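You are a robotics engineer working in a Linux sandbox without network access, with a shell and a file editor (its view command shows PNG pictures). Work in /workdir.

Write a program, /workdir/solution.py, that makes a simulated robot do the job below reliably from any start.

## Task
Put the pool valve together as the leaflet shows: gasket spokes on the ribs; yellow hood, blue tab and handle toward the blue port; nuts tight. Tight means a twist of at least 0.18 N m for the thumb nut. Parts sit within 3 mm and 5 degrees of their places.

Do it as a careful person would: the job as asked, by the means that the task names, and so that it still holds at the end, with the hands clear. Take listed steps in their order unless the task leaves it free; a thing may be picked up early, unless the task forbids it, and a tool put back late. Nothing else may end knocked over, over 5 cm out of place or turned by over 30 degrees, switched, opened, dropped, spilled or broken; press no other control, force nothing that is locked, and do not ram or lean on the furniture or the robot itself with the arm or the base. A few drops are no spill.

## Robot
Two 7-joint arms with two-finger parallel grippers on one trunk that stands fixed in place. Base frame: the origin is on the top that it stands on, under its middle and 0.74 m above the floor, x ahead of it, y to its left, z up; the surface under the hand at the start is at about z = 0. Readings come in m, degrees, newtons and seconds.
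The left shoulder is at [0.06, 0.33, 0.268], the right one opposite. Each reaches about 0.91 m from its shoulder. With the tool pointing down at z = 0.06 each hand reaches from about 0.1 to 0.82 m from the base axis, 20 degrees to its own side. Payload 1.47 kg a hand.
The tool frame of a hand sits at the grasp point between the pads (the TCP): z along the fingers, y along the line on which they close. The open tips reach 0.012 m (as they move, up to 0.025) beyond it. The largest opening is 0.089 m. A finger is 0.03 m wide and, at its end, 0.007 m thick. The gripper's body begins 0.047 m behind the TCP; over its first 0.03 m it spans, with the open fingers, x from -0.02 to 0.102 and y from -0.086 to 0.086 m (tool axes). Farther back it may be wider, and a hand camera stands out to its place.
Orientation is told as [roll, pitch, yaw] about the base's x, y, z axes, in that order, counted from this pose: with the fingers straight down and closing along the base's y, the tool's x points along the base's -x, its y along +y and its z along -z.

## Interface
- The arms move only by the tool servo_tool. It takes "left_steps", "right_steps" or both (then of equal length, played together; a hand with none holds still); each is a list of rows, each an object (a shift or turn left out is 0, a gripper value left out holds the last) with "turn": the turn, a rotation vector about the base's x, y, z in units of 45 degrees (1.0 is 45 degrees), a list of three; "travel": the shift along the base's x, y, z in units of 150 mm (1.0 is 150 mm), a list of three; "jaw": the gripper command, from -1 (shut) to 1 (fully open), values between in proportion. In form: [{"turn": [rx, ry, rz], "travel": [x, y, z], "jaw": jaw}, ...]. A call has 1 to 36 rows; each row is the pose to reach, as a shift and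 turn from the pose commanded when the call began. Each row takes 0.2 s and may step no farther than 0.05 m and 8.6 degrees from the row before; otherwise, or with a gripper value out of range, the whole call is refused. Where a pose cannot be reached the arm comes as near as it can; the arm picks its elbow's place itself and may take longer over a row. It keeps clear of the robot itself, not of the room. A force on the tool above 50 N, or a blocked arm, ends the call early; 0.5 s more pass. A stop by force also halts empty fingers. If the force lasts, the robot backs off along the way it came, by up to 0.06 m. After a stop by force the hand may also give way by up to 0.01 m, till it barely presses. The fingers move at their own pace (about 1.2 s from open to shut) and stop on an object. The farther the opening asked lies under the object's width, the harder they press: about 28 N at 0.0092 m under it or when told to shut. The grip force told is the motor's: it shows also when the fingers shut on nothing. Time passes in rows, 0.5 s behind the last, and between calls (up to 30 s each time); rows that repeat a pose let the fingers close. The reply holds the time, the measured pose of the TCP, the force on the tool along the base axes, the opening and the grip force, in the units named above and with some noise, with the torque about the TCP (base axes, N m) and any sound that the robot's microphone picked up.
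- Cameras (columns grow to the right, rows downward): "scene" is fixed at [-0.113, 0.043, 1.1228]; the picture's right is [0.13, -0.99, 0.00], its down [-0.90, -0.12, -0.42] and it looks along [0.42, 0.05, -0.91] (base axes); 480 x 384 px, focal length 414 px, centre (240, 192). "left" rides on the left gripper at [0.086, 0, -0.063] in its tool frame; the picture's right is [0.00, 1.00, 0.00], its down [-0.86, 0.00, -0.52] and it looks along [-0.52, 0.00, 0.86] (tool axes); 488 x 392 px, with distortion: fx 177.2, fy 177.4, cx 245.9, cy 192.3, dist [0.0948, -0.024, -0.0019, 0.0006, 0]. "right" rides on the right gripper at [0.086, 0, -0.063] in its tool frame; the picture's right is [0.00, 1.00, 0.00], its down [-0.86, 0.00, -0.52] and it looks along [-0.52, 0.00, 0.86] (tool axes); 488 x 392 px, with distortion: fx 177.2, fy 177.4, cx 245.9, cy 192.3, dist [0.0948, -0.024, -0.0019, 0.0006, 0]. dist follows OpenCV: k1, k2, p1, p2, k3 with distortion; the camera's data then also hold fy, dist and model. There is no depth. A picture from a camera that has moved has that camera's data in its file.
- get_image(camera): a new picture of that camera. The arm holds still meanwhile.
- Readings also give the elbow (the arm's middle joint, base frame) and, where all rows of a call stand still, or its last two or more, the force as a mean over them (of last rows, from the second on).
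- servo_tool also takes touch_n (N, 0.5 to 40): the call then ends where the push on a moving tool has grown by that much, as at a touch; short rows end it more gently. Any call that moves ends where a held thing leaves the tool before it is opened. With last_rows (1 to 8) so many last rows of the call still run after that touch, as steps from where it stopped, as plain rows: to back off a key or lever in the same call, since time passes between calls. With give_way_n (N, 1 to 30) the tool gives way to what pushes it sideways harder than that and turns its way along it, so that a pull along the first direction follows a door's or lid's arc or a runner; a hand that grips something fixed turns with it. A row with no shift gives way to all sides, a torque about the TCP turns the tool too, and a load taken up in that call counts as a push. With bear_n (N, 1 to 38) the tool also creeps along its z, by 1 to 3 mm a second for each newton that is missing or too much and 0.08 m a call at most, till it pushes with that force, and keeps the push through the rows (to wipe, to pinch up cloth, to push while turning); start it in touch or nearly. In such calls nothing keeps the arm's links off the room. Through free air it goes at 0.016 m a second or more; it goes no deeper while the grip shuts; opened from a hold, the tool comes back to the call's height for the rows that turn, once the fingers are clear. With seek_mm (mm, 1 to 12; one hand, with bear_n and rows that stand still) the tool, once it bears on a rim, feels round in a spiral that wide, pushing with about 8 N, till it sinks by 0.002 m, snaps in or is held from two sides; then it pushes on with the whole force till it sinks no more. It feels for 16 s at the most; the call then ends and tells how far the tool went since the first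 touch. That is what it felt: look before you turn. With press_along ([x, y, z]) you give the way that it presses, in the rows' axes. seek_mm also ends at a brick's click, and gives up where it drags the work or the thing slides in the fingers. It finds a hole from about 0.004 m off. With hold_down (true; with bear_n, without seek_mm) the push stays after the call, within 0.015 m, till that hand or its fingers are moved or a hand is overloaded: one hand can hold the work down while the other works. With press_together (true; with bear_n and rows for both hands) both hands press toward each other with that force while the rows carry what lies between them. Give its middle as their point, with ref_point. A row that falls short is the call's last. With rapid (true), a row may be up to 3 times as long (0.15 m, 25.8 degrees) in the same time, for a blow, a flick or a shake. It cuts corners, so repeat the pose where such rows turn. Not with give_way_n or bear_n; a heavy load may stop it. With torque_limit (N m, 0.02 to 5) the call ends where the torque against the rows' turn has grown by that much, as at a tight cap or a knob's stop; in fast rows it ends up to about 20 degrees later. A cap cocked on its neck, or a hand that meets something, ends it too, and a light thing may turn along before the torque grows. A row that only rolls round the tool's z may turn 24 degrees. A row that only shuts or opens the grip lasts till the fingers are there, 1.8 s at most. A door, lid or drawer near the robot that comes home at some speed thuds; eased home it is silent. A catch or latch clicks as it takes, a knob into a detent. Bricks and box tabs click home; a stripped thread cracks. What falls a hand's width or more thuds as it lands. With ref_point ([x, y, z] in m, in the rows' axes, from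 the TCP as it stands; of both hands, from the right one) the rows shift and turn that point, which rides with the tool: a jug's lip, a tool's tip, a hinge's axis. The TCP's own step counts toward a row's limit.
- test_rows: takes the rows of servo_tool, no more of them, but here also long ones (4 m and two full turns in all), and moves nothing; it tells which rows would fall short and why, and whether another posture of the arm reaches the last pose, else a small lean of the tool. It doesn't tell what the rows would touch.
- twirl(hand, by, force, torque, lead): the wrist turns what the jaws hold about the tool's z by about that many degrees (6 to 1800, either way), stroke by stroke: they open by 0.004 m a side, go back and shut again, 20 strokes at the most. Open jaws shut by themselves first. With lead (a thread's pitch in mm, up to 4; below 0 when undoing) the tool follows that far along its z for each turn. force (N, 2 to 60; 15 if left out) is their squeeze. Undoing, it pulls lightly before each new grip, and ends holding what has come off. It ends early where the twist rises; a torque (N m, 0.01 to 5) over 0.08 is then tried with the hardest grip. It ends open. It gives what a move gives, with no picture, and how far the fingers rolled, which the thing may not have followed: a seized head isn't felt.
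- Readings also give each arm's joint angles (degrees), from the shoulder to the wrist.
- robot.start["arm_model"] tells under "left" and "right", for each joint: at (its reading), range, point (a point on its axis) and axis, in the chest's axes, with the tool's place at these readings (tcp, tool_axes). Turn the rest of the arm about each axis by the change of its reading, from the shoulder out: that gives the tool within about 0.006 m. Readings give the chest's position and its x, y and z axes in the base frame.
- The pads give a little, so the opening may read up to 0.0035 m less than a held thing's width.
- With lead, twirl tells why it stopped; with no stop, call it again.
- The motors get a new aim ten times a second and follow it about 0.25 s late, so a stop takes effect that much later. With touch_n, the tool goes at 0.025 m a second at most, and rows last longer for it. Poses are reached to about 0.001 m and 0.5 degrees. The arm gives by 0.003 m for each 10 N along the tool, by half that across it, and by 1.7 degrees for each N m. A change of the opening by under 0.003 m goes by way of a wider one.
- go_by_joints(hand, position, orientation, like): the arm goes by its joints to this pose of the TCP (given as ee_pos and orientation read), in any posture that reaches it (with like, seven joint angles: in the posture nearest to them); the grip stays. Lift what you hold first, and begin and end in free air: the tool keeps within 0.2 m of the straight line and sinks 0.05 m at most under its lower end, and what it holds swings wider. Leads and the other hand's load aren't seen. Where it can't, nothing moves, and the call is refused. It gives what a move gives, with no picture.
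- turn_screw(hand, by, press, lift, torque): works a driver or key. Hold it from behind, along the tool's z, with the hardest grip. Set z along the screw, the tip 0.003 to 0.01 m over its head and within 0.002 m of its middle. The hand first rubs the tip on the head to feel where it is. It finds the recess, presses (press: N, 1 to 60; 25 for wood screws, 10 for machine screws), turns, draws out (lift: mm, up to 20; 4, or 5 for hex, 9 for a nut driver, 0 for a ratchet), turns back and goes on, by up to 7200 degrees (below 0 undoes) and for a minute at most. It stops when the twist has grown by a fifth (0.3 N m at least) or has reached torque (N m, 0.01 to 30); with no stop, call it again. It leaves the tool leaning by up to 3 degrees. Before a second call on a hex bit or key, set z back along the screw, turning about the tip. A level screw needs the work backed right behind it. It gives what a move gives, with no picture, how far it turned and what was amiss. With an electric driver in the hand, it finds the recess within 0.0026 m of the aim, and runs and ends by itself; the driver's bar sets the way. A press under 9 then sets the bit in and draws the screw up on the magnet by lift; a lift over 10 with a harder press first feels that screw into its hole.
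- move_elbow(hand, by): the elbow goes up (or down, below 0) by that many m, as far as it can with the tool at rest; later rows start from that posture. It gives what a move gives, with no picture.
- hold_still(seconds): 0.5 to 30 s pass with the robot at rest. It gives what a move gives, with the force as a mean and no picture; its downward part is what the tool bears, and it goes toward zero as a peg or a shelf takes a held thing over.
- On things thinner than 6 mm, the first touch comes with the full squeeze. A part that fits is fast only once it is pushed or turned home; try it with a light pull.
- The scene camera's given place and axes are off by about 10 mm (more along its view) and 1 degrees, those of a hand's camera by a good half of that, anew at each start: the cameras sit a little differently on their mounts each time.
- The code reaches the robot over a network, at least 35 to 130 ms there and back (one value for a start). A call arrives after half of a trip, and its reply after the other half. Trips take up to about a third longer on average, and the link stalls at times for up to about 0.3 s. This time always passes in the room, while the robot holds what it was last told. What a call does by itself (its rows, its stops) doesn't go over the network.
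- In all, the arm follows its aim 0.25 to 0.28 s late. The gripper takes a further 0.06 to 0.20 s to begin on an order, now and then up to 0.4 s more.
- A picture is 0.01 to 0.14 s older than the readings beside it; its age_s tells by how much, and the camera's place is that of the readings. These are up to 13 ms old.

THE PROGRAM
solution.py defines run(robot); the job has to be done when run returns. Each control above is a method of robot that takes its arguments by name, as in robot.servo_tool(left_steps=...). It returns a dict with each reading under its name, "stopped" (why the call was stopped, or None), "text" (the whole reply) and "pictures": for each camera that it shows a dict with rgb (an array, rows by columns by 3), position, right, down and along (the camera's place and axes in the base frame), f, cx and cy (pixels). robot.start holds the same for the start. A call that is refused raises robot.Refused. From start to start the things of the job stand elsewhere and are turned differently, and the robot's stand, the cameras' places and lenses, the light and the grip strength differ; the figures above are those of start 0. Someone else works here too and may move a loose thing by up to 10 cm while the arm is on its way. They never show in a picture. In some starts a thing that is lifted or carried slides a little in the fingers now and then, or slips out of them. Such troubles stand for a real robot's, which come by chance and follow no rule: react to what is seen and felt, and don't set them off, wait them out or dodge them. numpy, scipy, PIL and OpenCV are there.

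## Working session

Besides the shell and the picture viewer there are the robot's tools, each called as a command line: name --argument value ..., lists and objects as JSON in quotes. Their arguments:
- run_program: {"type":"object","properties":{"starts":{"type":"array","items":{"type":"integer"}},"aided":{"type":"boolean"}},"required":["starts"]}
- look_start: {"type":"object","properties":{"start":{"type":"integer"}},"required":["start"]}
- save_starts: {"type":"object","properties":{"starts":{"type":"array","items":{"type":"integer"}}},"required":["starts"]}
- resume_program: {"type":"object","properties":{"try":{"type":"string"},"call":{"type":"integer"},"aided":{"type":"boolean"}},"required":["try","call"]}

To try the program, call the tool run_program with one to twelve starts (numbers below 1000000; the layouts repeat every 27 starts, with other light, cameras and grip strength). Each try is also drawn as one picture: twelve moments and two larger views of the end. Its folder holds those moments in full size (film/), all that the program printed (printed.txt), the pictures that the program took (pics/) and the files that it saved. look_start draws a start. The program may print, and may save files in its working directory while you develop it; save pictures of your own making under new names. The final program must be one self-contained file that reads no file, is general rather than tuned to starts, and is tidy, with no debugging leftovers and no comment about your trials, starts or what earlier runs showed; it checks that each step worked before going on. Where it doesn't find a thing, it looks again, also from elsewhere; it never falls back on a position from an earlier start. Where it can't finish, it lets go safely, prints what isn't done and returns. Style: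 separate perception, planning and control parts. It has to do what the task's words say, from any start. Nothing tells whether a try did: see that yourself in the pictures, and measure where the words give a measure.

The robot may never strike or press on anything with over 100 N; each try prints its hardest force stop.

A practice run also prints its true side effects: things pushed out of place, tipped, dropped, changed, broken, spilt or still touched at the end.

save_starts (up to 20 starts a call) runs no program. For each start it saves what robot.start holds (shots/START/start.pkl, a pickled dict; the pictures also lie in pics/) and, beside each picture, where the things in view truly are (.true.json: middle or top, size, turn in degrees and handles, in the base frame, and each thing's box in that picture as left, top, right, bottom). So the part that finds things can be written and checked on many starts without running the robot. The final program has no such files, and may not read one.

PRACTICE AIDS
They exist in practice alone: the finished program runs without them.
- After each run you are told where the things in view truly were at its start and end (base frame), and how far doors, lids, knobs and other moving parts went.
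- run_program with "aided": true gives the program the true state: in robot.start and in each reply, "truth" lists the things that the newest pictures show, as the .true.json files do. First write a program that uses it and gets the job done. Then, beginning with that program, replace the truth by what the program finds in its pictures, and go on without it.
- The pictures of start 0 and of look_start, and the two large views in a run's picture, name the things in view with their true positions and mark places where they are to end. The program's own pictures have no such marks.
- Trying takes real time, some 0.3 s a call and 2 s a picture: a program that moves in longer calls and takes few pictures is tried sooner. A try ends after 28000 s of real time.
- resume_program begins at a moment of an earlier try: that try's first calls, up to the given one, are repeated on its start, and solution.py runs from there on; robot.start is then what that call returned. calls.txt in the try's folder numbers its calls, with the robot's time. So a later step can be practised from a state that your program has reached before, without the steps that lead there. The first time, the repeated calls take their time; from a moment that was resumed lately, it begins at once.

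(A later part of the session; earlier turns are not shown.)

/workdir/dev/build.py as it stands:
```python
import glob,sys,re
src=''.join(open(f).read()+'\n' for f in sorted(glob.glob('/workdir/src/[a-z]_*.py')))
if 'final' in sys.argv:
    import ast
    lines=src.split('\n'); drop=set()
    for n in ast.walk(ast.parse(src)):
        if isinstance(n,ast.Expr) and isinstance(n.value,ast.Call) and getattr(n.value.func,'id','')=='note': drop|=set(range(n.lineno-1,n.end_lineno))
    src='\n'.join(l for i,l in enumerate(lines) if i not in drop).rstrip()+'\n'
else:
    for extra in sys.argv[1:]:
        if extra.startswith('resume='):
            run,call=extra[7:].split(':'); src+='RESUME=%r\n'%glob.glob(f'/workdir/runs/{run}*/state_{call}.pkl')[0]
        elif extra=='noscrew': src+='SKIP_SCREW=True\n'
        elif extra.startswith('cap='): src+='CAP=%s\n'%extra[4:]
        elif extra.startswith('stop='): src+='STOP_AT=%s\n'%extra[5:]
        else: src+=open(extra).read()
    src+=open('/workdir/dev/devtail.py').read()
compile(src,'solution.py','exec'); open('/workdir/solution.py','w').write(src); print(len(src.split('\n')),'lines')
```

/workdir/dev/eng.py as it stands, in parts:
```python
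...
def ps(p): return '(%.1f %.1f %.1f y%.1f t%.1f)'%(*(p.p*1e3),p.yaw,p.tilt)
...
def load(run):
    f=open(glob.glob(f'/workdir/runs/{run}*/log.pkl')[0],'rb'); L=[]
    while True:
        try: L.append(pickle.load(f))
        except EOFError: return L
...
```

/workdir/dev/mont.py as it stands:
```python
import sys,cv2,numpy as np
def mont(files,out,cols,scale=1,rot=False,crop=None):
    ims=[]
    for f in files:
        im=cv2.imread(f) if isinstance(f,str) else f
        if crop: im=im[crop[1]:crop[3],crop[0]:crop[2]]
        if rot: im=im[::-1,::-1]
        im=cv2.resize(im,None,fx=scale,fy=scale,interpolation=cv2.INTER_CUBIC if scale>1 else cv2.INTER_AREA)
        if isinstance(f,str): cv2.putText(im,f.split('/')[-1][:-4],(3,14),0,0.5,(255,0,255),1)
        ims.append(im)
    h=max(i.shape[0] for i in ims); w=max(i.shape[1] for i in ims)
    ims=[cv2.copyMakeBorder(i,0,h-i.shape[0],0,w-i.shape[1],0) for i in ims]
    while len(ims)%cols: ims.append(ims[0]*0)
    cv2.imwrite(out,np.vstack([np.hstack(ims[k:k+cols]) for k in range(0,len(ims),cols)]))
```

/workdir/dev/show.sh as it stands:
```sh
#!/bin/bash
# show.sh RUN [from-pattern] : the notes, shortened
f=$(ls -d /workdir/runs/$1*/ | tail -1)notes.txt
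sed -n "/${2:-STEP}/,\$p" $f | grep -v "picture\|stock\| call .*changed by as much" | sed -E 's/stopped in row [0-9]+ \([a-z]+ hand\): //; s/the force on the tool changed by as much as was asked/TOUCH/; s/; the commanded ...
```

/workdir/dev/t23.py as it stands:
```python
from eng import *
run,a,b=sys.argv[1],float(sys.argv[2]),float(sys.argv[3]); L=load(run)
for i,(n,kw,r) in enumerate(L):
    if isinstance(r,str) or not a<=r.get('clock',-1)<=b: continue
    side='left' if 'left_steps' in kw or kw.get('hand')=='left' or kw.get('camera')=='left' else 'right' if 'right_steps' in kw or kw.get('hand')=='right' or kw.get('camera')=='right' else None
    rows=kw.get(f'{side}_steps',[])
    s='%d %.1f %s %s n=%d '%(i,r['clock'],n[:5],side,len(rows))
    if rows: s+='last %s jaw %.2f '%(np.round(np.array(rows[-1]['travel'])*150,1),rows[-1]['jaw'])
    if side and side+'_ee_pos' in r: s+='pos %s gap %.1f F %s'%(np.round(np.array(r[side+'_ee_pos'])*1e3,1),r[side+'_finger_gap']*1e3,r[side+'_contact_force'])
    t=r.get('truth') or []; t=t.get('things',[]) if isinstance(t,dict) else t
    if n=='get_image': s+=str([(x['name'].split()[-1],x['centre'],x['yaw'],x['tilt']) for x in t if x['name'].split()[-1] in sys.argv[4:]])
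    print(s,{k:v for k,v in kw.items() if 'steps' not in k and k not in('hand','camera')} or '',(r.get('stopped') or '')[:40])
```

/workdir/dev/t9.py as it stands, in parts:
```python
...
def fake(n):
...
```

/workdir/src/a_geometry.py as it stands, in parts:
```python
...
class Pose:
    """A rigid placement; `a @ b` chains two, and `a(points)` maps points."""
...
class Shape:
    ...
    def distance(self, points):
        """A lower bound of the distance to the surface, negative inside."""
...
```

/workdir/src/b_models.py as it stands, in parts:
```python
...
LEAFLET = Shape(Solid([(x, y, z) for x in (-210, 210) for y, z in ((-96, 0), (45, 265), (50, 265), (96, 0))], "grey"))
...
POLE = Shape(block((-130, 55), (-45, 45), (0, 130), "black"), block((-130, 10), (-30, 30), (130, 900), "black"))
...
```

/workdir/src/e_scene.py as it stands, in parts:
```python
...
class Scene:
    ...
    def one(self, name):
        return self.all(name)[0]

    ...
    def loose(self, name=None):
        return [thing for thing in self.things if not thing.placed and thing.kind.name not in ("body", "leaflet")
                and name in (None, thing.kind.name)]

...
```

```bash
cd /workdir && cat dev/t9.py dev/t34.py; W=200 dev/show.sh 022_start5 "STEP 6" "before\|settled\|loose\|stroke" | head -90
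```

```text
from eng import *
import sys
LOUD[0]=False
def fake(n):
    S=pickle.load(open(f'/workdir/shots/{n}/start.pkl','rb'))
    class R: start=S
    F=Fitter(R); sc=F.scene; T=all_truth(n)
    B=json.load(open('/workdir/dev/bodies.json')).get(str(n))
    if not B: return None
    sc.things.append(Thing(KINDS['body'],upright(B[0],B[1],0,-90)))
    wood=np.zeros(table_grid(WORK_AREA,MAP_STEP).shape[:2],bool); G=table_grid(WORK_AREA,MAP_STEP)
    for t in T:
        k=NAMES.get(t['name']); c=np.array(t['centre'])
        if not k:
            loc=(G-c)@rotation(Z,t['yaw']); wood|=(abs(loc[...,0])<t['size'][0]/2)&(abs(loc[...,1])<t['size'][1]/2); continue
        Rm=rotation(Z,t['yaw'])
        if k=='rotor': Rm=rotation((1,n%3-1,0),t['tilt'])@Rm
        if k=='handle': Rm=Rm@(ON_SIDE if n%2 else ON_SIDE.T) if t['tilt']>60 else Rm@rotation(Y,-t['tilt'])
        if k=='pin': Rm=Rm@ON_SIDE
        if k=='leaflet': Rm=Rm
        sc.things.append(Thing(KINDS[k],Pose(c-Rm@KINDS[k].shape.middle,Rm)))
    tb=sc.table=Table.__new__(Table); lo,hi=B[1]-0.66,B[1]+0.66; tb.span=(max(lo,-0.84),min(hi,0.84))
    tb.sides=ConvexHull([(0,tb.span[0]),(0,tb.span[1]),(0.74,tb.span[0]),(0.74,tb.span[1])]).equations
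    tb.rest_distances=tb.clutter_distances=distance_map(wood)
    sc.fence_in(); return F
if __name__=='__main__':
  for n in [int(a) for a in sys.argv[1:]] or range(27):
    F=fake(n)
    if not F: print(n,'no body'); continue
    sc=F.scene; out=[]; t0=time.time()
    for seat in seats_on(sc.one('body').pose):
        L=sc.loose(seat.kind.name)
        if not L: out.append(seat.kind.name[:3]+':?'); continue
        th=min(L,key=lambda t:np.linalg.norm(t.middle-seat.pose.p)); t1=time.time()
        rid=sc.riders(th)
        r=F.place.routes(th,seat); p=r.best_pick({a:0 for a in F.arms})
        if p is None: s='NONE'
        else:
            leg=r.next_leg(*p); tool=th.pose@p[1].tool
            s='%s%s%.0f/%.1f'%(p[0].side[0],'' if leg.seat else 'H' if leg.taken else 'T',180-tool.tilt,leg.cost)
        out.append('%s:%s%s%s'%(seat.kind.name[:3],s,'+rider' if rid else '','(%.0fs)'%(time.time()-t1) if time.time()-t1>2 else ''))
        th.pose=seat.pose; th.placed=True
    print(n,' '.join(out),flush=True)
from t9 import *
n=int(sys.argv[1]); name=sys.argv[2]
F=fake(n); sc=F.scene; th=sc.one(name); print(ps(th.pose),th.middle,[ (t.kind.name,(t.middle*1e3).round()) for t in sc.things if np.linalg.norm(t.middle-th.middle)<0.2])
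G=grips_for(name,False)
for a in F.arms:
    pl=F.place.planner(a,th); print(a.side,pl.pick_costs(th,G).round(1))
    T=[th.pose@g.tool for g in G]; print(np.array([hand_clearances([t],g.opening,pl.obstacles)[0] for t,g in zip(T,G)]).round(3)*1e3); print(a.linkage.solve(T)[1].round())
 418.4 STEP 6 nut after call 221 
 418.4 SETBACK there is no way to take the nut as it seems to lie 
 420.8 find nut [0.0746 -0.2306 0.0076] 0 
 424.5 travel right (451.2 -246.9 300.0 y12.0 t175.0) [0.0009 0.4852] [9. -19. 3. 126. 1. 69. -1.] [12. -19. 0. 126. 0. 69. 0.] 
 428.9 travel left (232.4 124.9 208.5 y-95.8 t170.0) [0.0013 0.2633] [55. -34. 1. 149. -6. 72. -38.] [54. -34. 1. 149. -6. 72. -38.] 
 434.1 travel left (308.9 231.0 208.5 y24.2 t170.0) [0.001 0.1002] [20. -34. -3. 150. 5. 72. 40.] [17. -34. -1. 149. 6. 72. 38.] 
 435.3 find nut [0.24 0.2 -0. ] 0.2405 (345.5 157.5 16.5 y-0.2 t179.3) | err [52.6 10.5 -93. ] true y-69 t0
 441.0 travel left (366.3 587.0 300.0 y40.0 t175.0) [0.0024 0.5831] [-2. -23. -32. 125. -13. 71. 12.] [-40. -19. -0. 126. 0. 69. 0.] 
 444.7 travel right (356.8 148.0 87.0 y-40.4 t170.0) [0.0015 0.4067] [38. 28. 19. 106. 1. 46. 95.] [54. 27. 2. 106. 13. 47. 87.] 
 451.5 travel right (362.1 128.5 81.1 y119.6 t155.0) [0.0013 0.1578] [5. 31. 47. 119. 3. 31. -76.] [47. 14. 2. 114. 32. 47. -92.] 
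 452.7 track nut 0.4363 (397.6 102.5 12.6 y138.7 t89.1) 1 | err [110.2 -38.1 -88.3] true y-69 t0
 462.3 travel right (275.4 -258.8 148.5 y-2.1 t170.0) [0.0011 0.2466] [-20. -44. 34. 160. 26. 71. -5.] [16. -37. -0. 161. 3. 65. 16.] 
 467.9 travel right (240.1 -192.1 148.5 y57.9 t170.0) [0.0006 0.3565] [32. -37. 9. 161. 2. 65. -21.] [40. -37. 0. 161. -3. 65. -16.] 
 469.0 find nut [0.2 -0.256 0. ] 0.6677 (74.2 -229.4 0.3 y-12.1 t0.8) | err [0.1 -1.5 -0.2] true y-8 t0
 469.0 SETBACK there is no way to take the nut as it seems to lie 
 472.2 find nut [0.0741 -0.2295 0.0088] 0 
 475.2 travel right (451.2 -246.9 300.0 y12.0 t175.0) [0.0011 0.2484] [12. -19. -0. 126. -0. 69. 0.] [12. -19. 0. 126. 0. 69. 0.] 
 480.2 travel left (232.4 124.9 208.5 y-95.8 t170.0) [0.0032 0.3844] [52. -34. 3. 150. -6. 72. -40.] [54. -34. 1. 149. -6. 72. -38.] 
 485.4 travel left (308.9 231.0 208.5 y24.2 t170.0) [0.001 0.1794] [17. -34. -1. 150. 6. 72. 38.] [17. -34. -1. 149. 6. 72. 38.] 
 486.6 find nut [0.24 0.2 -0. ] 0.2542 (347.7 153.1 17.1 y-0.7 t179.5) | err [54.8 6.1 -92.4] true y-69 t0
 491.9 travel left (366.3 587.0 300.0 y40.0 t175.0) [0.0027 0.2378] [-4. -23. -30. 126. -13. 70. 11.] [-40. -19. -0. 126. 0. 69. 0.] 
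 494.9 travel right (358.9 143.5 87.6 y-40.8 t170.0) [0.0015 0.189 ] [40. 27. 17. 107. 3. 46. 93.] [53. 26. 2. 107. 13. 47. 87.] 
 502.5 travel right (364.1 124.0 81.7 y119.2 t155.0) [0.0025 0.1766] [5. 30. 47. 120. 4. 31. -76.] [47. 16. 3. 116. 33. 45. -93.] 
 503.6 track nut 0.4082 (400.9 99.5 12.5 y139.2 t89.3) 1 | err [113.4 -41.1 -88.4] true y-69 t0
 513.6 travel right (275.4 -258.8 148.5 y-2.1 t170.0) [0.0012 0.3215] [-19. -44. 33. 160. 25. 71. -4.] [16. -37. -0. 161. 3. 65. 16.] 
 519.2 travel right (240.1 -192.1 148.5 y57.9 t170.0) [0.0032 0.4743] [32. -38. 8. 161. 2. 66. -21.] [40. -37. 0. 161. -3. 65. -16.] 
 520.3 find nut [0.2 -0.256 0. ] 0.5613 (73.7 -229.3 -0.1 y-7.0 t0.5) | err [-0.4 -1.3 -0.6] true y-8 t0
 523.4 travel right (220.1 -31.3 165.4 y4.8 t170.0) [0.0035 0.562 ] [26. -30. 39. 152. 14. 48. 49.] [65. -25. 1. 153. -11. 47. 69.] 
 528.6 travel right (188.5 -16.4 165.4 y124.8 t170.0) [0.0007 0.2661] [56. -25. 7. 153. 16. 48. -72.] [64. -25. -1. 153. 11. 47. -69.] 
 529.7 find nut [0.2 -0.033 0. ] 0.4837 (75.5 -227.8 0.8 y-0.2 t0.5) | err [1.6 0.2 0.3] true y-8 t0
 536.4 travel right (463.2 -271.3 165.4 y-49.2 t170.0) [0.0017 0.1988] [1. -11. 11. 141. -10. 46. 68.] [11. -10. 1. 140. -12. 46. 69.] 
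 541.6 travel right (456.6 -237.0 165.4 y70.8 t170.0) [0.002 0.4551] [16. -10. -6. 140. 11. 46. -69.] [10. -10. -1. 140. 12. 46. -69.] 
 542.8 find nut [0.45 -0.256 0. ] 0 (434.0 -136.0 0.0 y0.0 t0.0) | err [-27. 40. -0.5] true y97 t0
 547.5 travel right (468.6 -40.8 165.4 y-22.7 t170.0) [0.0011 0.301 ] [27. 7. 12. 121. -14. 48. 70.] [39. 7. -0. 121. -12. 48. 69.] 
 552.6 travel right (447.4 -13.0 165.4 y97.3 t170.0) [0.0014 0.2243] [16. 7. 21. 121. 8. 48. -66.] [36. 7. 0. 121. 12. 48. -69.] 
 553.8 find nut [0.45 -0.033 0. ] 0.316 (426.0 101.0 11.9 y-46.7 t90.9) | err [126.8 -51.8 -89.3] true y-69 t0
 559.5 travel right (451.2 -246.9 300.0 y12.0 t175.0) [0.0014 0.3344] [-0. -20. 11. 126. 4. 68. -3.] [12. -19. 0. 126. 0. 69. 0.] 
 563.8 travel left (420.5 108.5 90.9 y-93.1 t170.0) [0.0027 0.2325] [38. 2. -9. 141. 17. 34. -78.] [29. -1. -0. 140. 15. 37. -76.] 
 569.1 travel left (407.9 89.2 90.9 y26.9 t170.0) [0.0012 0.3173] [44. 2. -7. 141. -16. 33. 78.] [38. 2. -0. 141. -16. 34. 78.] 
 570.2 track nut 0.3033 (363.1 150.6 12.8 y-96.1 t90.2) 2 | err [61.6 4.5 -88.2] true y-69 t0
 579.2 travel left (180.5 117.1 208.5 y-105.0 t170.0) [0.0013 0.3534] [79. -40. -11. 152. -13. 76. -30.] [65. -39. 1. 153. -6. 74. -37.] 
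 584.4 travel left (272.9 209.6 208.5 y15.0 t170.0) [0.0021 0.2555] [40. -40. -14. 153. -2. 74. 46.] [25. -39. -1. 153. 6. 74. 37.] 
 585.5 find nut [0.2 0.19 0. ] 0.2431 (348.0 156.3 15.9 y0.1 t179.0) | err [55. 9.2 -93.6] true y-69 t0
 591.5 travel left (366.3 587.0 300.0 y40.0 t175.0) [0.0015 0.1351] [19. -31. -48. 125. -25. 74. 21.] [-40. -19. -0. 126. 0. 69. 0.] 
 594.4 travel right (359.0 146.7 86.4 y-40.6 t170.0) [0.0021 0.1866] [32. 29. 25. 106. -3. 46. 97.] [53. 27. 2. 106. 13. 47. 87.] 
 601.3 travel right (364.3 127.1 80.5 y119.4 t155.0) [0.0019 0.2422] [-2. 37. 55. 119. -10. 32. -66.] [47. 14. 2. 114. 32. 47. -92.] 
 602.4 track nut 0.4323 (397.6 102.6 12.6 y138.2 t89.3) 1 | err [110.3 -38.1 -88.3] true y-69 t0
 611.0 travel right (451.2 -246.9 300.0 y12.0 t175.0) [0.0011 0.1681] [12. -19. 1. 126. 0. 69. 0.] [12. -19. 0. 126. 0. 69. 0.] 
 615.4 travel left (453.6 170.2 165.4 y-79.7 t170.0) [0.0004 0.3127] [31. -7. -12. 137. 10. 46. -68.] [19. -7. -0. 137. 12. 46. -69.] 
 620.6 travel left (465.4 203.0 165.4 y40.3 t170.0) [0.0004 0.3249] [20. -7. 1. 137. -12. 46. 69.] [20. -7. 0. 137. -12. 46. 69.] 
 621.8 find nut [0.45 0.19 0. ] 0.2842 (348.6 145.8 11.7 y125.2 t90.5) | err [62.5 3.7 -89.3] true y-69 t0
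 627.7 travel left (362.6 137.9 90.7 y-61.2 t170.0) [0.0003 0.2306] [29. -1. 5. 142. -6. 49. -22.] [34. -1. 0. 142. -6. 48. -22.] 
 631.5 travel left (370.1 150.4 90.7 y-1.2 t170.0) [0.0013 0.3037] [25. -2. 3. 142. 6. 48. 22.] [28. -1. -0. 142. 6. 48. 22.] 
 632.7 track nut 0.2969 (363.5 146.1 6.7 y-111.8 t48.7) 2 | err [64.6 1.5 -88.7] true y-69 t0
 639.5 travel left (275.5 413.9 148.5 y0.7 t170.0) [0.0015 0.1258] [3. -38. -21. 160. -16. 67. -4.] [-19. -36. 0. 161. -3. 65. -16.] 
 643.3 travel left (237.0 478.8 148.5 y60.7 t170.0) [0.0014 0.1774] [-17. -39. -25. 160. -13. 66. 31.] [-42. -36. -0. 161. 3. 65. 16.] 
 644.4 find nut [0.2 0.413 0. ] 0 (368.0 273.0 0.0 y0.0 t0.0) | err [75. 126. -92.5] true y-69 t0
 648.9 travel left (463.5 398.0 165.4 y-48.0 t170.0) [0.001 0.3854] [26. -13. -38. 140. 1. 45. -60.] [-13. -10. -1. 140. 12. 46. -69.] 
 654.1 travel left (456.2 432.2 165.4 y72.0 t170.0) [0.0014 0.4863] [6. -10. -17. 140. -16. 46. 72.] [-11. -10. 1. 140. -12. 46. 69.] 
 655.2 find nut [0.45 0.413 0. ] 0.1348 (517.5 610.2 12.6 y-48.9 t90.1) | err [218.1 457.7 -88.5] true y-69 t0
 658.9 travel left (220.1 637.9 165.4 y5.4 t170.0) [0.0019 0.1014] [-6. -42. -58. 150. -34. 54. -33.] [-66. -23. -1. 152. 11. 47. -69.] 
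 664.9 travel left (188.3 652.4 165.4 y125.4 t170.0) [0.0017 0.1989] [-77. -24. 13. 152. -5. 47. 64.] [-65. -23. 1. 152. -11. 47. 69.] 
 666.0 find nut [0.2 0.636 0. ] 0.1717 (396.3 677.7 12.6 y24.9 t89.9) | err [106.9 523. -88.4] true y-69 t0
 672.0 travel left (468.7 628.5 165.4 y-21.9 t170.0) [0.0026 0.1965] [-51. 8. 12. 120. 9. 48. -67.] [-40. 8. 0. 120. 12. 48. -69.] 
 677.2 travel left (447.2 655.9 165.4 y98.1 t170.0) [0.0011 0.1453] [-37. 8. -0. 120. -12. 48. 68.] [-37. 8. -0. 120. -12. 48. 69.] 
 678.4 find nut [0.45 0.636 0. ] 0.2453 (629.1 433.3 12.6 y136.8 t90.1) | err [341.9 292.5 -88.4] true y-69 t0
 687.1 travel left (243.0 124.8 208.5 y-94.5 t170.0) [0.0009 0.3134] [21. -37. 28. 148. 9. 71. -54.] [53. -32. 1. 148. -7. 71. -39.] 
 692.3 travel left (317.1 232.6 208.5 y25.5 t170.0) [0.0013 0.2931] [-16. -36. 27. 148. 21. 76. 24.] [16. -32. -1. 148. 7. 71. 39.] 
 693.5 find nut [0.2489 0.2001 0.0528] 0.3231 (290.8 141.1 123.2 y-6.3 t179.3) | err [-2.3 -6. 13.7] true y-69 t0
 702.4 travel left (292.8 154.1 193.9 y-99.3 t170.0) [0.0015 0.2816] [20. -38. 10. 156. 18. 59. -80.] [32. -38. -1. 157. 10. 58. -73.] 
 707.6 travel left (278.3 136.3 193.9 y20.7 t170.0) [0.0012 0.3171] [-4. -56. 47. 155. 32. 66. 37.] [46. -38. 1. 157. -10. 58. 73.] 
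 708.8 track nut 0.7892 (297.5 148.3 104.7 y-24.6 t1.3) 1 | err [4.3 1.3 12.2] true y-69 t0
 708.8 choose nut (297.5 148.3 104.7 y-0.0 t1.3) to_seat 2.5 left (303.0 149.9 137.3 y14.9 t166.3) | err [4.3 1.3 12.2] true y-69 t0
 720.2 travel left (321.2 155.1 215.0 y95.3 t166.3) [0.0014 0.1829] [29. -22. -1. 140. 9. 73. 119.] [28. -22. -1. 139. 10. 73. 119.] 
 724.4 travel left (318.9 154.4 205.3 y14.9 t166.3) [0.0017 0.5342] [41. -22. -12. 141. 5. 70. 42.] [28. -21. -1. 141. 10. 71. 39.] 
 725.5 track nut 0.5396 (303.2 149.7 103.8 y16.7 t2.2) 3 | err [9.9 2.8 11.3] true y-69 t0
 736.6 at grip [-0.0656 -0.4017 0.3013] 
 738.3 clasp nut 0.0001 0.0252 [-0.23 -0.16 0.09] 
 741.7 SETBACK the fingers missed the nut 
 741.7 choose nut (303.2 149.7 103.8 y-0.0 t2.2) to_seat 2.887 right (295.8 148.5 136.1 y-164.6 t163.2) | err [9.9 2.8 11.3] true y-69 t0
 748.5 travel left (366.3 587.0 300.0 y40.0 t175.0) [0.0019 0.3113] [12. -28. -43. 125. -20. 73. 18.] [-40. -19. -0. 126. 0. 69. 0.] 
 752.0 travel right (273.0 144.2 212.7 y114.6 t163.2) [0.0004 0.3269] [41. 6. 31. 116. -22. 53. -31.] [71. 5. -0. 117. -19. 51. -33.] 
 756.3 travel right (275.9 144.8 203.1 y-164.6 t163.2) [0.001 0.3484] [36. 7. 35. 117. -24. 51. -109.] [71. 6. -1. 118. -19. 50. -113.] 
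 757.4 track nut 0.4607 (303.3 150.6 115.6 y-74.0 t91.0) 2 | err [2.2 1.2 14.5] true y-69 t0
 757.4 choose nut (303.3 150.6 115.6 y-74.0 t91.0) to_seat 6.41 left (275.4 142.6 132.5 y16.0 t134.0) | err [2.2 1.2 14.5] true y-69 t0
 770.0 travel right (451.2 -246.9 300.0 y12.0 t175.0) [0.0017 0.3059] [2. -20. 8. 126. 3. 68. -3.] [12. -19. 0. 126. 0. 69. 0.] 
 777.9 travel left (220.1 126.7 188.1 y99.0 t134.0) [0.0005 0.0361] [84. -38. 5. 164. -44. 73. -156.] [84. -38. 5. 164. -44. 73. -156.] 
 787.9 travel left (227.0 128.7 181.1 y16.0 t134.0) [0.0017 0.5313] [33. -63. 58. 169. 4. 53. 85.] [82. -38. 5. 165. -45. 71. 124.] 
 789.1 track nut 0.5244 (290.4 146.7 104.1 y0.3 t0.4) 4 | err [-2.6 -0.3 11.6] true y-69 t0
 789.1 choose nut (290.4 146.7 104.1 y-0.0 t0.4) to_seat 2.64 left (295.8 143.3 136.6 y-29.9 t165.2) | err [-2.6 -0.3 11.6] true y-69 t0
```

```bash
cd /workdir && export OPENBLAS_NUM_THREADS=1; python3 dev/build.py >/dev/null; cd dev; (python3 t9.py 0 1 2 3 4 5 6 7 8 9 10 11 12 13 > /tmp/a.txt &  python3 t9.py 14 15 16 17 18 19 20 21 22 23 24 25 26 > /tmp/b.txt; wait); cat /tmp/a.txt /tmp/b.txt; cat probe1.py | head -60
```

```text
0 gas:r0/1.0 rot:l9/0.4 was:r0/0.7 spr:l0/0.4 cov:l0/0.3 nut:r0/0.0 nut:l0/0.6 nut:r0/0.0 nut:r0/0.0 han:lH0/3.4(4s) pin:r18/1.4
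1 gas:l0/1.0 rot:r8/0.4 was:l0/0.7 spr:l0/0.0 cov:l0/0.0 nut:l0/0.0 nut:r0/0.0 nut:r0/0.0 nut:r0/0.3 han:lH0/3.5(3s) pin:r18/1.5
2 gas:r0/1.0 rot:l16/0.1 was:l0/0.8 spr:r0/0.2 cov:l0/0.1 nut:l15/0.4 nut:r0/0.0 nut:r15/0.4 nut:r15/0.4 han:r0/0.2 pin:r18/1.5
3 gas:l0/1.0 rot:r16/0.4 was:l0/0.7 spr:l0/0.0 cov:l0/0.0 nut:r0/0.2 nut:r0/0.3 nut:r0/0.0 nut:r0/0.6 han:l0/0.2 pin:r18/1.9
4 gas:l0/1.8 rot:l2/0.8 was:l0/1.6(2s) spr:l28/0.9 cov:r0/0.0 nut:l0/0.5 nut:l15/1.1(3s) nut:l28/0.7 nut:l0/0.9 han:lH0/3.2(3s) pin:l18/2.7
5 gas:l0/1.9 rot:l18/0.9 was:l0/1.6 spr:l0/1.0 cov:r0/0.5 nut:l28/0.7 nut:r28/1.1 nut:r0/0.0 nut:r15/0.4 han:rH0/4.2 pin:r18/2.8
6 gas:r0/1.0 rot:l16/0.3 was:l0/1.0 spr:l0/0.4 cov:l0/0.4 nut:r0/0.0 nut:l0/0.6 nut:l0/0.2 nut:r15/0.4 han:rH0/3.5 pin:r18/1.4
7 gas:l0/1.0 rot:l16/0.0 was:r15/1.0 spr:l0/0.0 cov:l0/0.2 nut:r0/0.2 nut:r0/0.3 nut:r15/0.4 nut:r0/0.6 han:rH0/3.6(3s) pin:r18/1.9
8 gas:r0/1.0 rot:l16/0.3 was:r28/0.7 spr:r0/0.0 cov:l0/0.3 nut:l15/0.4 nut:r0/0.0 nut:l15/0.4 nut:r0/0.0 han:lH0/3.2(4s) pin:r18/1.4
9 gas:l0/1.4 rot:l18/0.5 was:r0/0.7 spr:r0/0.0 cov:l0/0.5 nut:l15/0.4 nut:r0/0.0 nut:r0/0.0 nut:r15/0.4 han:r0/0.2 pin:r18/1.4
10 gas:l0/1.0 rot:l17/0.0 was:l0/0.7 spr:r0/0.4 cov:l0/0.3 nut:r0/0.3 nut:r0/0.2 nut:r15/0.4 nut:r0/0.6 han:rH0/3.6 pin:r18/1.8
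11 gas:l0/1.0 rot:l16/0.0 was:l0/0.7 spr:l0/0.1 cov:r28/0.9 nut:r0/0.6 nut:r28/1.0 nut:r0/0.5 nut:r15/1.1(3s) han:l7/1.0 pin:r18/2.7
12 gas:r0/1.0 rot:l16/0.4 was:r28/0.7 spr:r15/0.4 cov:l0/0.4 nut:l15/0.4 nut:l0/0.6 nut:l0/0.2 nut:r15/0.4 han:lH0/3.2(2s) pin:r18/1.4
13 gas:l15/1.9 rot:l16/0.5 was:r0/0.7 spr:l0/0.6 cov:l0/0.6 nut:r0/0.0 nut:l0/0.8 nut:l0/0.4 nut:r0/0.0 han:lH0/3.5(5s) pin:r18/2.1
14 gas:l0/1.4 rot:l16/0.5 was:r0/0.7 spr:l0/0.6 cov:r0/0.2 nut:r0/0.0 nut:l15/0.9 nut:l0/0.4 nut:r28/0.7 han:lH0/3.4(4s) pin:r18/2.1
15 gas:l0/1.2 rot:l12/0.9 was:r0/0.7 spr:l0/0.4 cov:l0/0.3 nut:l0/0.0 nut:r0/0.0 nut:r28/0.7 nut:r0/0.0 han:rH0/3.5(3s) pin:r18/1.4
16 gas:l0/1.2 rot:l16/0.3 was:r0/0.7 spr:l0/0.4 cov:l0/0.4 nut:r15/0.4 nut:r15/0.4 nut:r0/0.0 nut:r15/0.4 han:r0/0.2 pin:r18/1.4
17 gas:l0/1.4 rot:l16/0.6 was:l0/1.3 spr:r0/0.0 cov:l0/0.6 nut:r0/0.0 nut:r15/0.4 nut:r0/0.1 nut:r28/0.7 han:lH0/3.6 pin:r18/2.1
18 gas:r0/1.0+rider rot:l2/0.5 was:r0/0.7 spr:r0/0.0 cov:l15/0.4 nut:r0/0.0 nut:l0/0.6 nut:l0/0.2 nut:r0/0.0 han:l0/0.4 pin:r18/1.4
19 gas:r0/1.0 rot:l1/0.7 was:r0/0.7 spr:l0/0.7 cov:l0/0.7 nut:r0/0.0 nut:l0/0.9 nut:l0/0.5 nut:r0/0.0 han:lH0/3.4(3s) pin:r18/1.5
20 gas:l0/1.4 rot:r16/0.0 was:NONE spr:l0/0.6 cov:r0/0.1 nut:l0/0.2 nut:l0/0.8 nut:r0/0.1 nut:? han:rH0/3.7(3s) pin:r18/2.1
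21 gas:r0/1.0 rot:l16/0.7 was:r0/0.7 spr:l0/0.7 cov:r0/0.1 nut:r0/0.0 nut:l0/0.9 nut:r0/0.0 nut:r15/0.4 han:rH0/3.8(4s) pin:r18/1.5
22 gas:r0/1.0 rot:l21/0.4 was:r0/0.7 spr:l0/0.4 cov:l0/0.4 nut:l0/0.0 nut:r15/0.4 nut:r0/0.0 nut:l0/0.3 han:lH0/3.2 pin:r18/1.4
23 gas:l0/1.0 rot:r16/0.0 was:? spr:l0/0.0 cov:l0/0.1 nut:r0/0.0 nut:r0/0.0 nut:r0/0.0 nut:r0/0.3 han:rH15/4.3 pin:r18/1.5
24 gas:r0/1.0 rot:l16/0.3 was:l0/1.0 spr:l0/0.4 cov:l0/0.4 nut:l0/0.0 nut:l15/0.6 nut:r0/0.0 nut:r0/0.0 han:r0/0.2 pin:r18/1.4
25 gas:l0/1.0 rot:l16/0.0 was:l0/0.7 spr:r0/0.0 cov:l0/0.0 nut:r28/0.7 nut:r28/0.7 nut:r0/0.0 nut:r0/0.3 han:r0/0.2 pin:r18/1.5
26 gas:r0/1.0 rot:l16/0.3 was:l0/1.0 spr:l0/0.4 cov:l0/0.4 nut:r0/0.0 nut:l0/0.6 nut:r0/0.0 nut:l15/0.4 han:lH0/3.4(3s) pin:r18/1.4

def run(robot):
    W = Workplace(robot); out = []
    L, R = W.arms
    for arm in W.arms:
        W.travel(arm, W.station(arm, 45, 0.25), alone=False)
    rng = np.random.default_rng(0)
    def test(arm, poses):
        o = arm.tool
        rows = [{"travel": ((p.p - o.p) / 0.15).tolist(), "turn": (turn_between(o.R, p.R) / 45).tolist()} for p in poses]
        try: r = robot.test_rows(**{arm.side + "_steps": rows})
        except robot.Refused as e: r = {'text': 'REFUSED ' + str(e)}
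        return r
    # the other arm's base, the pole, the own base
    for k, (centre, n) in enumerate(((R.linkage.shoulder, 120), (np.array([-0.03, 0, 0]), 60), (L.linkage.shoulder, 100))):
        for i in range(n):
            a = rng.uniform(0, 100) if k == 0 else rng.uniform(-50, 50) if k == 1 else rng.uniform(-90, 110)
            yaw = rng.uniform(0, 360); z = rng.choice([0.02, 0.09, 0.2]); pitch = rng.choice([0, 0, -20, 20])
            far = facing((centre[0] + polar(0.33, a)[0], centre[1] + polar(0.33, a)[1], z), yaw, pitch)
            near = facing((centre[0] + polar(0.06, a)[0], centre[1] + polar(0.06, a)[1], z), yaw, pitch)
            if k == 2 or True:
                pl = swing(L.linkage, L.tool, far, FULL_GAP, np.zeros((0, 3)), [], -1)
                if pl is None: continue
                way = pl[0][2::4] + [far, near]
            r = test(L, way)
            if i < 2: print(r['text'], list(r.keys()))
            out.append((k, [(p.p, p.R) for p in way], r['text']))
    pickle.dump((out, L.joints, R.joints, (L.tool.p, L.tool.R), (R.tool.p, R.tool.R), robot.start['arm_model']), open('probe.pkl', 'wb'))
```

```bash
cd /workdir/dev && export OPENBLAS_NUM_THREADS=1; cat > t41.py <<'EOF'
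from t9 import *
rows=[]
for n in range(27):
    F=fake(n); sc=F.scene; B=sc.one('body').pose.p
    for th in sc.loose():
        m=th.middle; d=[np.linalg.norm((m-a.linkage.shoulder)[:2]) for a in F.arms]; db=np.linalg.norm((m-B)[:2])
        dp=POLE.distance(np.array([[m[0],m[1],0.01]]))[0]
        if min(d)<0.2 or dp<0.1 or db<0.135: rows.append((n,th.kind.name,(m*1e3).round(),round(min(d)*1e3),round(dp*1e3),round(db*1e3)))
for r in rows: print(*r)
EOF
python3 t41.py
```

```text
2 rotor [233. 416.  52.] 193 371 420
2 nut [ 201. -463.    9.] 194 418 471
4 spring [ 91. 430.  12.] 105 385 268
4 nut [ 144. -192.    9.] 162 147 465
5 nut [  74. -228.    9.] 103 183 459
5 nut [ 223. -338.    9.] 163 293 538
5 nut [  60. -131.    9.] 199 86 377
6 nut [ 227. -379.    9.] 174 334 492
7 washer [99. 73.  3.] 260 44 297
7 spring [463. -69.  12.] 480 408 127
8 washer [236. 308.   3.] 177 263 233
8 nut [ 142. -158.    9.] 190 113 325
9 nut [238.  -2.   9.] 373 183 114
10 rotor [ 91. 195.  52.] 138 150 316
11 cover [  74. -488.   21.] 159 443 321
11 nut [ 190. -362.    9.] 134 317 150
12 washer [201. 303.   3.] 143 258 246
12 spring [139. 201.  12.] 151 156 225
12 nut [428.  39.   9.] 469 373 107
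14 washer [214. 267.   3.] 166 222 143
14 nut [ 164. -261.    9.] 125 216 493
14 nut [ 191. -182.    9.] 198 137 410
15 nut [ 166. -329.    9.] 106 284 463
16 nut [ 218. -295.    9.] 162 250 413
17 nut [217. 189.   9.] 211 162 123
17 nut [ 158. -252.    9.] 125 207 487
18 nut [ 150. -101.    9.] 246 95 277
20 rotor [227. 399.  52.] 181 354 229
20 washer [238. 253.   3.] 194 208 115
21 washer [108. 118.   3.] 217 73 185
21 nut [ 220. -303.    9.] 162 258 458
22 washer [459. 132.   3.] 445 404 123
22 nut [ 194. -230.    9.] 167 185 361
23 handle [  98. -159.   13.] 175 114 290
24 nut [ 240. -282.    9.] 186 237 395
25 nut [ 169. -447.    9.] 160 402 479
25 nut [ 158. -373.    9.] 107 328 415
26 nut [ 253. -342.    9.] 193 297 450
```

```bash
cd /workdir && W=200 dev/show.sh 022_start20 "STEP 2" "before\|settled\|loose\|stroke" | head -30; ls runs/022_start20 runs/022_start20/film
```

```text
 159.9 STEP 2 washer after call 94 
 165.2 travel left (341.8 179.9 225.4 y-84.9 t170.0) [0.0011 0.1196] [24. -34. -2. 149. 9. 60. -66.] [24. -34. -1. 149. 9. 60. -67.] 
 170.4 travel left (356.5 211.5 225.4 y35.1 t170.0) [0.001 0.3538] [-6. -40. 30. 150. 12. 60. 48.] [26. -34. 1. 149. -10. 60. 67.] 
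 171.5 find washer [0.34 0.1999 -0. ] 0.1485 (156.9 53.8 7.6 y0.1 t0.6) | err [-81. -199.2 7.6] true y125 t0
 177.0 travel left (453.6 170.2 165.4 y-79.7 t170.0) [0.0009 0.1405] [30. -7. -12. 137. 10. 46. -68.] [19. -7. -0. 137. 12. 46. -69.] 
 182.1 travel left (465.4 203.0 165.4 y40.3 t170.0) [0.0012 0.3275] [19. -7. 2. 137. -12. 46. 70.] [20. -7. 0. 137. -12. 46. 69.] 
 183.2 find washer [0.45 0.19 0. ] 0.2211 (549.3 382.3 -0.7 y0.4 t0.7) | err [311.3 129.3 -0.7] true y125 t0
 188.3 travel left (550.1 395.1 82.5 y-93.9 t170.0) [0.0018 0.2194] [1. 18. -13. 120. 19. 47. -118.] [-12. 11. 0. 115. 11. 58. -112.] 
 197.5 travel left (552.8 369.8 82.5 y106.1 t170.0) [0.0027 0.5424] [17. 19. -19. 120. -6. 45. 109.] [-0. 6. 0. 107. -10. 70. 110.] 
 198.6 track washer 0.1679 (578.5 355.1 0.7 y0.6 t0.6) 2 | err [340.5 102.1 0.7] true y125 t0
 206.2 travel left (219.6 117.1 148.5 y-75.0 t170.0) [0.0038 0.6707] [56. -26. -0. 154. -4. 61. -16.] [55. -32. 0. 148. -3. 73. -18.] 
 210.1 travel left (272.9 170.5 148.5 y-15.0 t170.0) [0.001 0.4268] [40. -28. -6. 155. 1. 62. 20.] [35. -27. -0. 155. 4. 62. 17.] 
 211.3 find washer [0.2 0.19 0. ] 0.6779 (237.8 253.0 -0.4 y-1.1 t0.0) | err [-0.2 -0. -0.4] true y125 t0
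 211.3 SETBACK there is no way to take the washer as it seems to lie 
 216.8 travel left (246.5 178.0 148.5 y-83.4 t170.0) [0.0009 0.4071] [54. -35. -9. 160. -13. 64. -30.] [44. -35. 1. 161. -6. 63. -36.] 
 222.5 travel left (298.4 298.0 148.5 y36.6 t170.0) [0.0012 0.2455] [16. -36. -14. 161. -2. 62. 42.] [3. -40. -1. 153. 6. 75. 37.] 
 223.7 find washer [0.2378 0.253 0.0026] 0.5942 (237.6 252.6 0.2 y-4.3 t0.1) | err [-0.4 -0.4 0.2] true y125 t0
 228.0 travel left (341.8 179.9 225.4 y-84.9 t170.0) [0.0017 0.1011] [53. -38. -27. 150. -10. 60. -50.] [24. -34. -1. 149. 9. 60. -67.] 
 233.2 travel left (356.5 211.5 225.4 y35.1 t170.0) [0.0005 0.4136] [21. -34. 6. 150. -6. 60. 64.] [26. -34. 1. 149. -10. 60. 67.] 
 234.3 find washer [0.34 0.1999 -0. ] 0.1393 (219.2 84.4 7.2 y-0.2 t0.7) | err [-18.8 -168.6 7.2] true y125 t0
 238.4 travel left (219.6 117.1 148.5 y-75.0 t170.0) [0.0007 0.239 ] [57. -27. -1. 155. -4. 62. -16.] [55. -29. 0. 153. -3. 66. -18.] 
 242.2 travel left (272.9 170.5 148.5 y-15.0 t170.0) [0.0011 0.374 ] [39. -27. -4. 155. 2. 62. 19.] [35. -27. -0. 155. 4. 62. 17.] 
 243.3 find washer [0.2 0.19 0. ] 0.5488 (237.9 252.5 -0.3 y-1.8 t0.1) | err [-0.1 -0.5 -0.3] true y125 t0
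 245.8 travel left (275.5 414.0 148.5 y0.7 t170.0) [0.0016 0.351 ] [13. -41. -31. 160. -23. 69. 2.] [-19. -39. 0. 156. -3. 73. -17.] 
 251.2 travel left (236.9 478.9 148.5 y60.7 t170.0) [0.0016 0.1006] [-35. -36. -8. 160. -1. 65. 20.] [-42. -36. -0. 161. 3. 65. 16.] 
 252.3 find washer [0.2 0.413 0. ] 0.5448 (236.8 253.3 -0.0 y4.7 t0.4) | err [-1.2 0.3 -0. ] true y125 t0
 257.1 travel left (453.6 170.2 165.4 y-79.7 t170.0) [0.0011 0.1369] [15. -7. 3. 137. 13. 46. -70.] [19. -7. -0. 137. 12. 46. -69.] 
 262.2 travel left (465.4 203.0 165.4 y40.3 t170.0) [0.0006 0.3578] [5. -7. 16. 137. -10. 46. 67.] [20. -7. 0. 137. -12. 46. 69.] 
 263.3 find washer [0.45 0.19 0. ] 0 (250.0 18.0 0.0 y0.0 t0.0) | err [12. -235. 0.] true y125 t0
 266.6 travel left (463.5 398.0 165.4 y-48.0 t170.0) [0.0018 0.4495] [1. -10. -14. 140. 9. 46. -67.] [-13. -10. -1. 140. 12. 46. -69.] 
runs/022_start20:
calls.txt
film
film.png
log.pkl
notes.txt
pics
printed.txt
solution.py
state_42.pkl
state_68.pkl
state_94.pkl

runs/022_start20/film:
00_0s.png
01_27s.png
02_54s.png
03_98s.png
04_123s.png
05_155s.png
06_199s.png
07_247s.png
08_308s.png
09_385s.png
10_482s.png
11_581s.png
```

```bash
cd /workdir/dev && export OPENBLAS_NUM_THREADS=1; grep "stock" ../runs/022_start20/notes.txt | cut -c1-200; cat > t42.py <<'EOF'
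from eng import *
import glob
for run in sys.argv[1:]:
    f=sorted(glob.glob(f'/workdir/runs/{run}/state_*.pkl'),key=lambda s:int(s.split('_')[-1][:-4]))[0]
    S=pickle.load(open(f,'rb')); L=load(run)
    tr=None
    for n,kw,r in L:
        if isinstance(r,str): continue
        t=r.get('truth') or []; t=t.get('things',[]) if isinstance(t,dict) else t
        for x in t:
            if 'leaflet' in x['name'] and tr is None: tr=x
    for n,p,R,pl in S['things']:
        if n=='leaflet': P=Pose(p,R); print(run,ps(P),(P(LEAFLET.middle)*1e3).round(),tr['centre'],tr['yaw'],tr['size'],[t[0] for t in S['things']].__len__())
EOF
python3 t42.py 022_start4 022_start5 022_start10 022_start11 022_start17 022_start20; python3 t23.py 022_start20 183 200 leaflet
```

```text
  21.4 stock leaflet 0.52 (642.7 120.1 -1.8 y-89.4 t1.1) 
  21.4 stock body 0.58 (339.4 198.4 -1.4 y-88.7 t2.2) 
  64.5 stock cover 0.96 (207.2 30.9 -0.9 y64.7 t0.3) | err [-0.3  1.1 -1.6] true y65 t0
  64.5 stock rotor 0.82 (237.6 403.0 15.4 y-169.5 t16.3) | err [ 0.8  0.5 -1.1] true y-169 t16
  64.5 stock gasket 0.91 (444.2 312.5 0.3 y30.5 t0.3) | err [ 0.2 -0.5  0.3] true y-89 t0
  64.5 stock handle 0.88 (669.3 -207.8 14.8 y123.6 t86.7) | err [-2.6 -0.5  2.4] true y123 t90
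  64.5 stock nut 0.74 (398.2 -305.6 1.7 y-0.0 t0.4) | err [-0.8  1.3  1.2] true y147 t0
  64.5 stock nut 0.7 (273.5 -160.1 0.3 y-0.0 t0.3) | err [-0.6  0.9 -0.2] true y-128 t0
  64.5 stock nut 0.68 (411.9 -81.7 -0.0 y0.0 t0.0) | err [-1.1  0.3 -0.5] true y63 t0
  64.5 stock nut 0.65 (127.7 -219.7 -0.6 y-0.0 t0.3) | err [-146.4  -58.7   -1.1] true y-128 t0
  64.5 stock spring 0.68 (463.1 431.1 -0.9 y0.0 t2.2) | err [-0.6  0.7 -0.9] true y-68 t0
022_start4 (622.8 249.7 0.0 y-90.0 t0.1) [623. 250. 133.] [0.606, 0.254, 0.133] -84.0 [0.42, 0.193, 0.265] 13
022_start5 (576.4 192.3 0.3 y-91.8 t0.2) [577. 192. 133.] [0.578, 0.192, 0.133] -91.0 [0.42, 0.193, 0.265] 13
022_start10 (636.7 -126.8 -0.1 y-92.9 t0.1) [ 637. -127.  132.] [0.639, -0.037, 0.133] -92.0 [0.42, 0.193, 0.265] 11
022_start11 (628.8 -247.5 0.6 y-93.4 t0.2) [ 629. -247.  133.] [0.631, -0.246, 0.133] -93.0 [0.42, 0.193, 0.265] 13
022_start17 (684.5 191.0 0.2 y-88.9 t0.1) [685. 191. 133.] [0.682, 0.189, 0.133] -89.0 [0.42, 0.193, 0.265] 13
022_start20 (640.3 118.3 0.1 y-87.6 t0.1) [640. 118. 133.] [0.634, 0.227, 0.133] -88.0 [0.42, 0.193, 0.265] 11
109 183.2 hold_ None n=0  {'seconds': 0.5} 
111 188.3 servo left n=20 last [ 83.8 192.6 -83.4] jaw 1.00 pos [548.7 395.9  81.8] gap 89.3 F [-1.6, 0.7, 1.5]  
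112 189.4 hold_ None n=0  {'seconds': 0.5} 
114 195.3 servo left n=25 last [  2.  -21.9 160. ] jaw 1.00 pos [551.8 373.5 242.3] gap 88.7 F [0.1, 0.3, 0.1]  
115 197.5 servo left n=8 last [   2.    -4.2 -159.8] jaw 1.00 pos [553.5 371.   84.9] gap 89.0 F [-0.4, 0.4, 2.6]  
116 198.6 hold_ None n=0  {'seconds': 0.5} 
```

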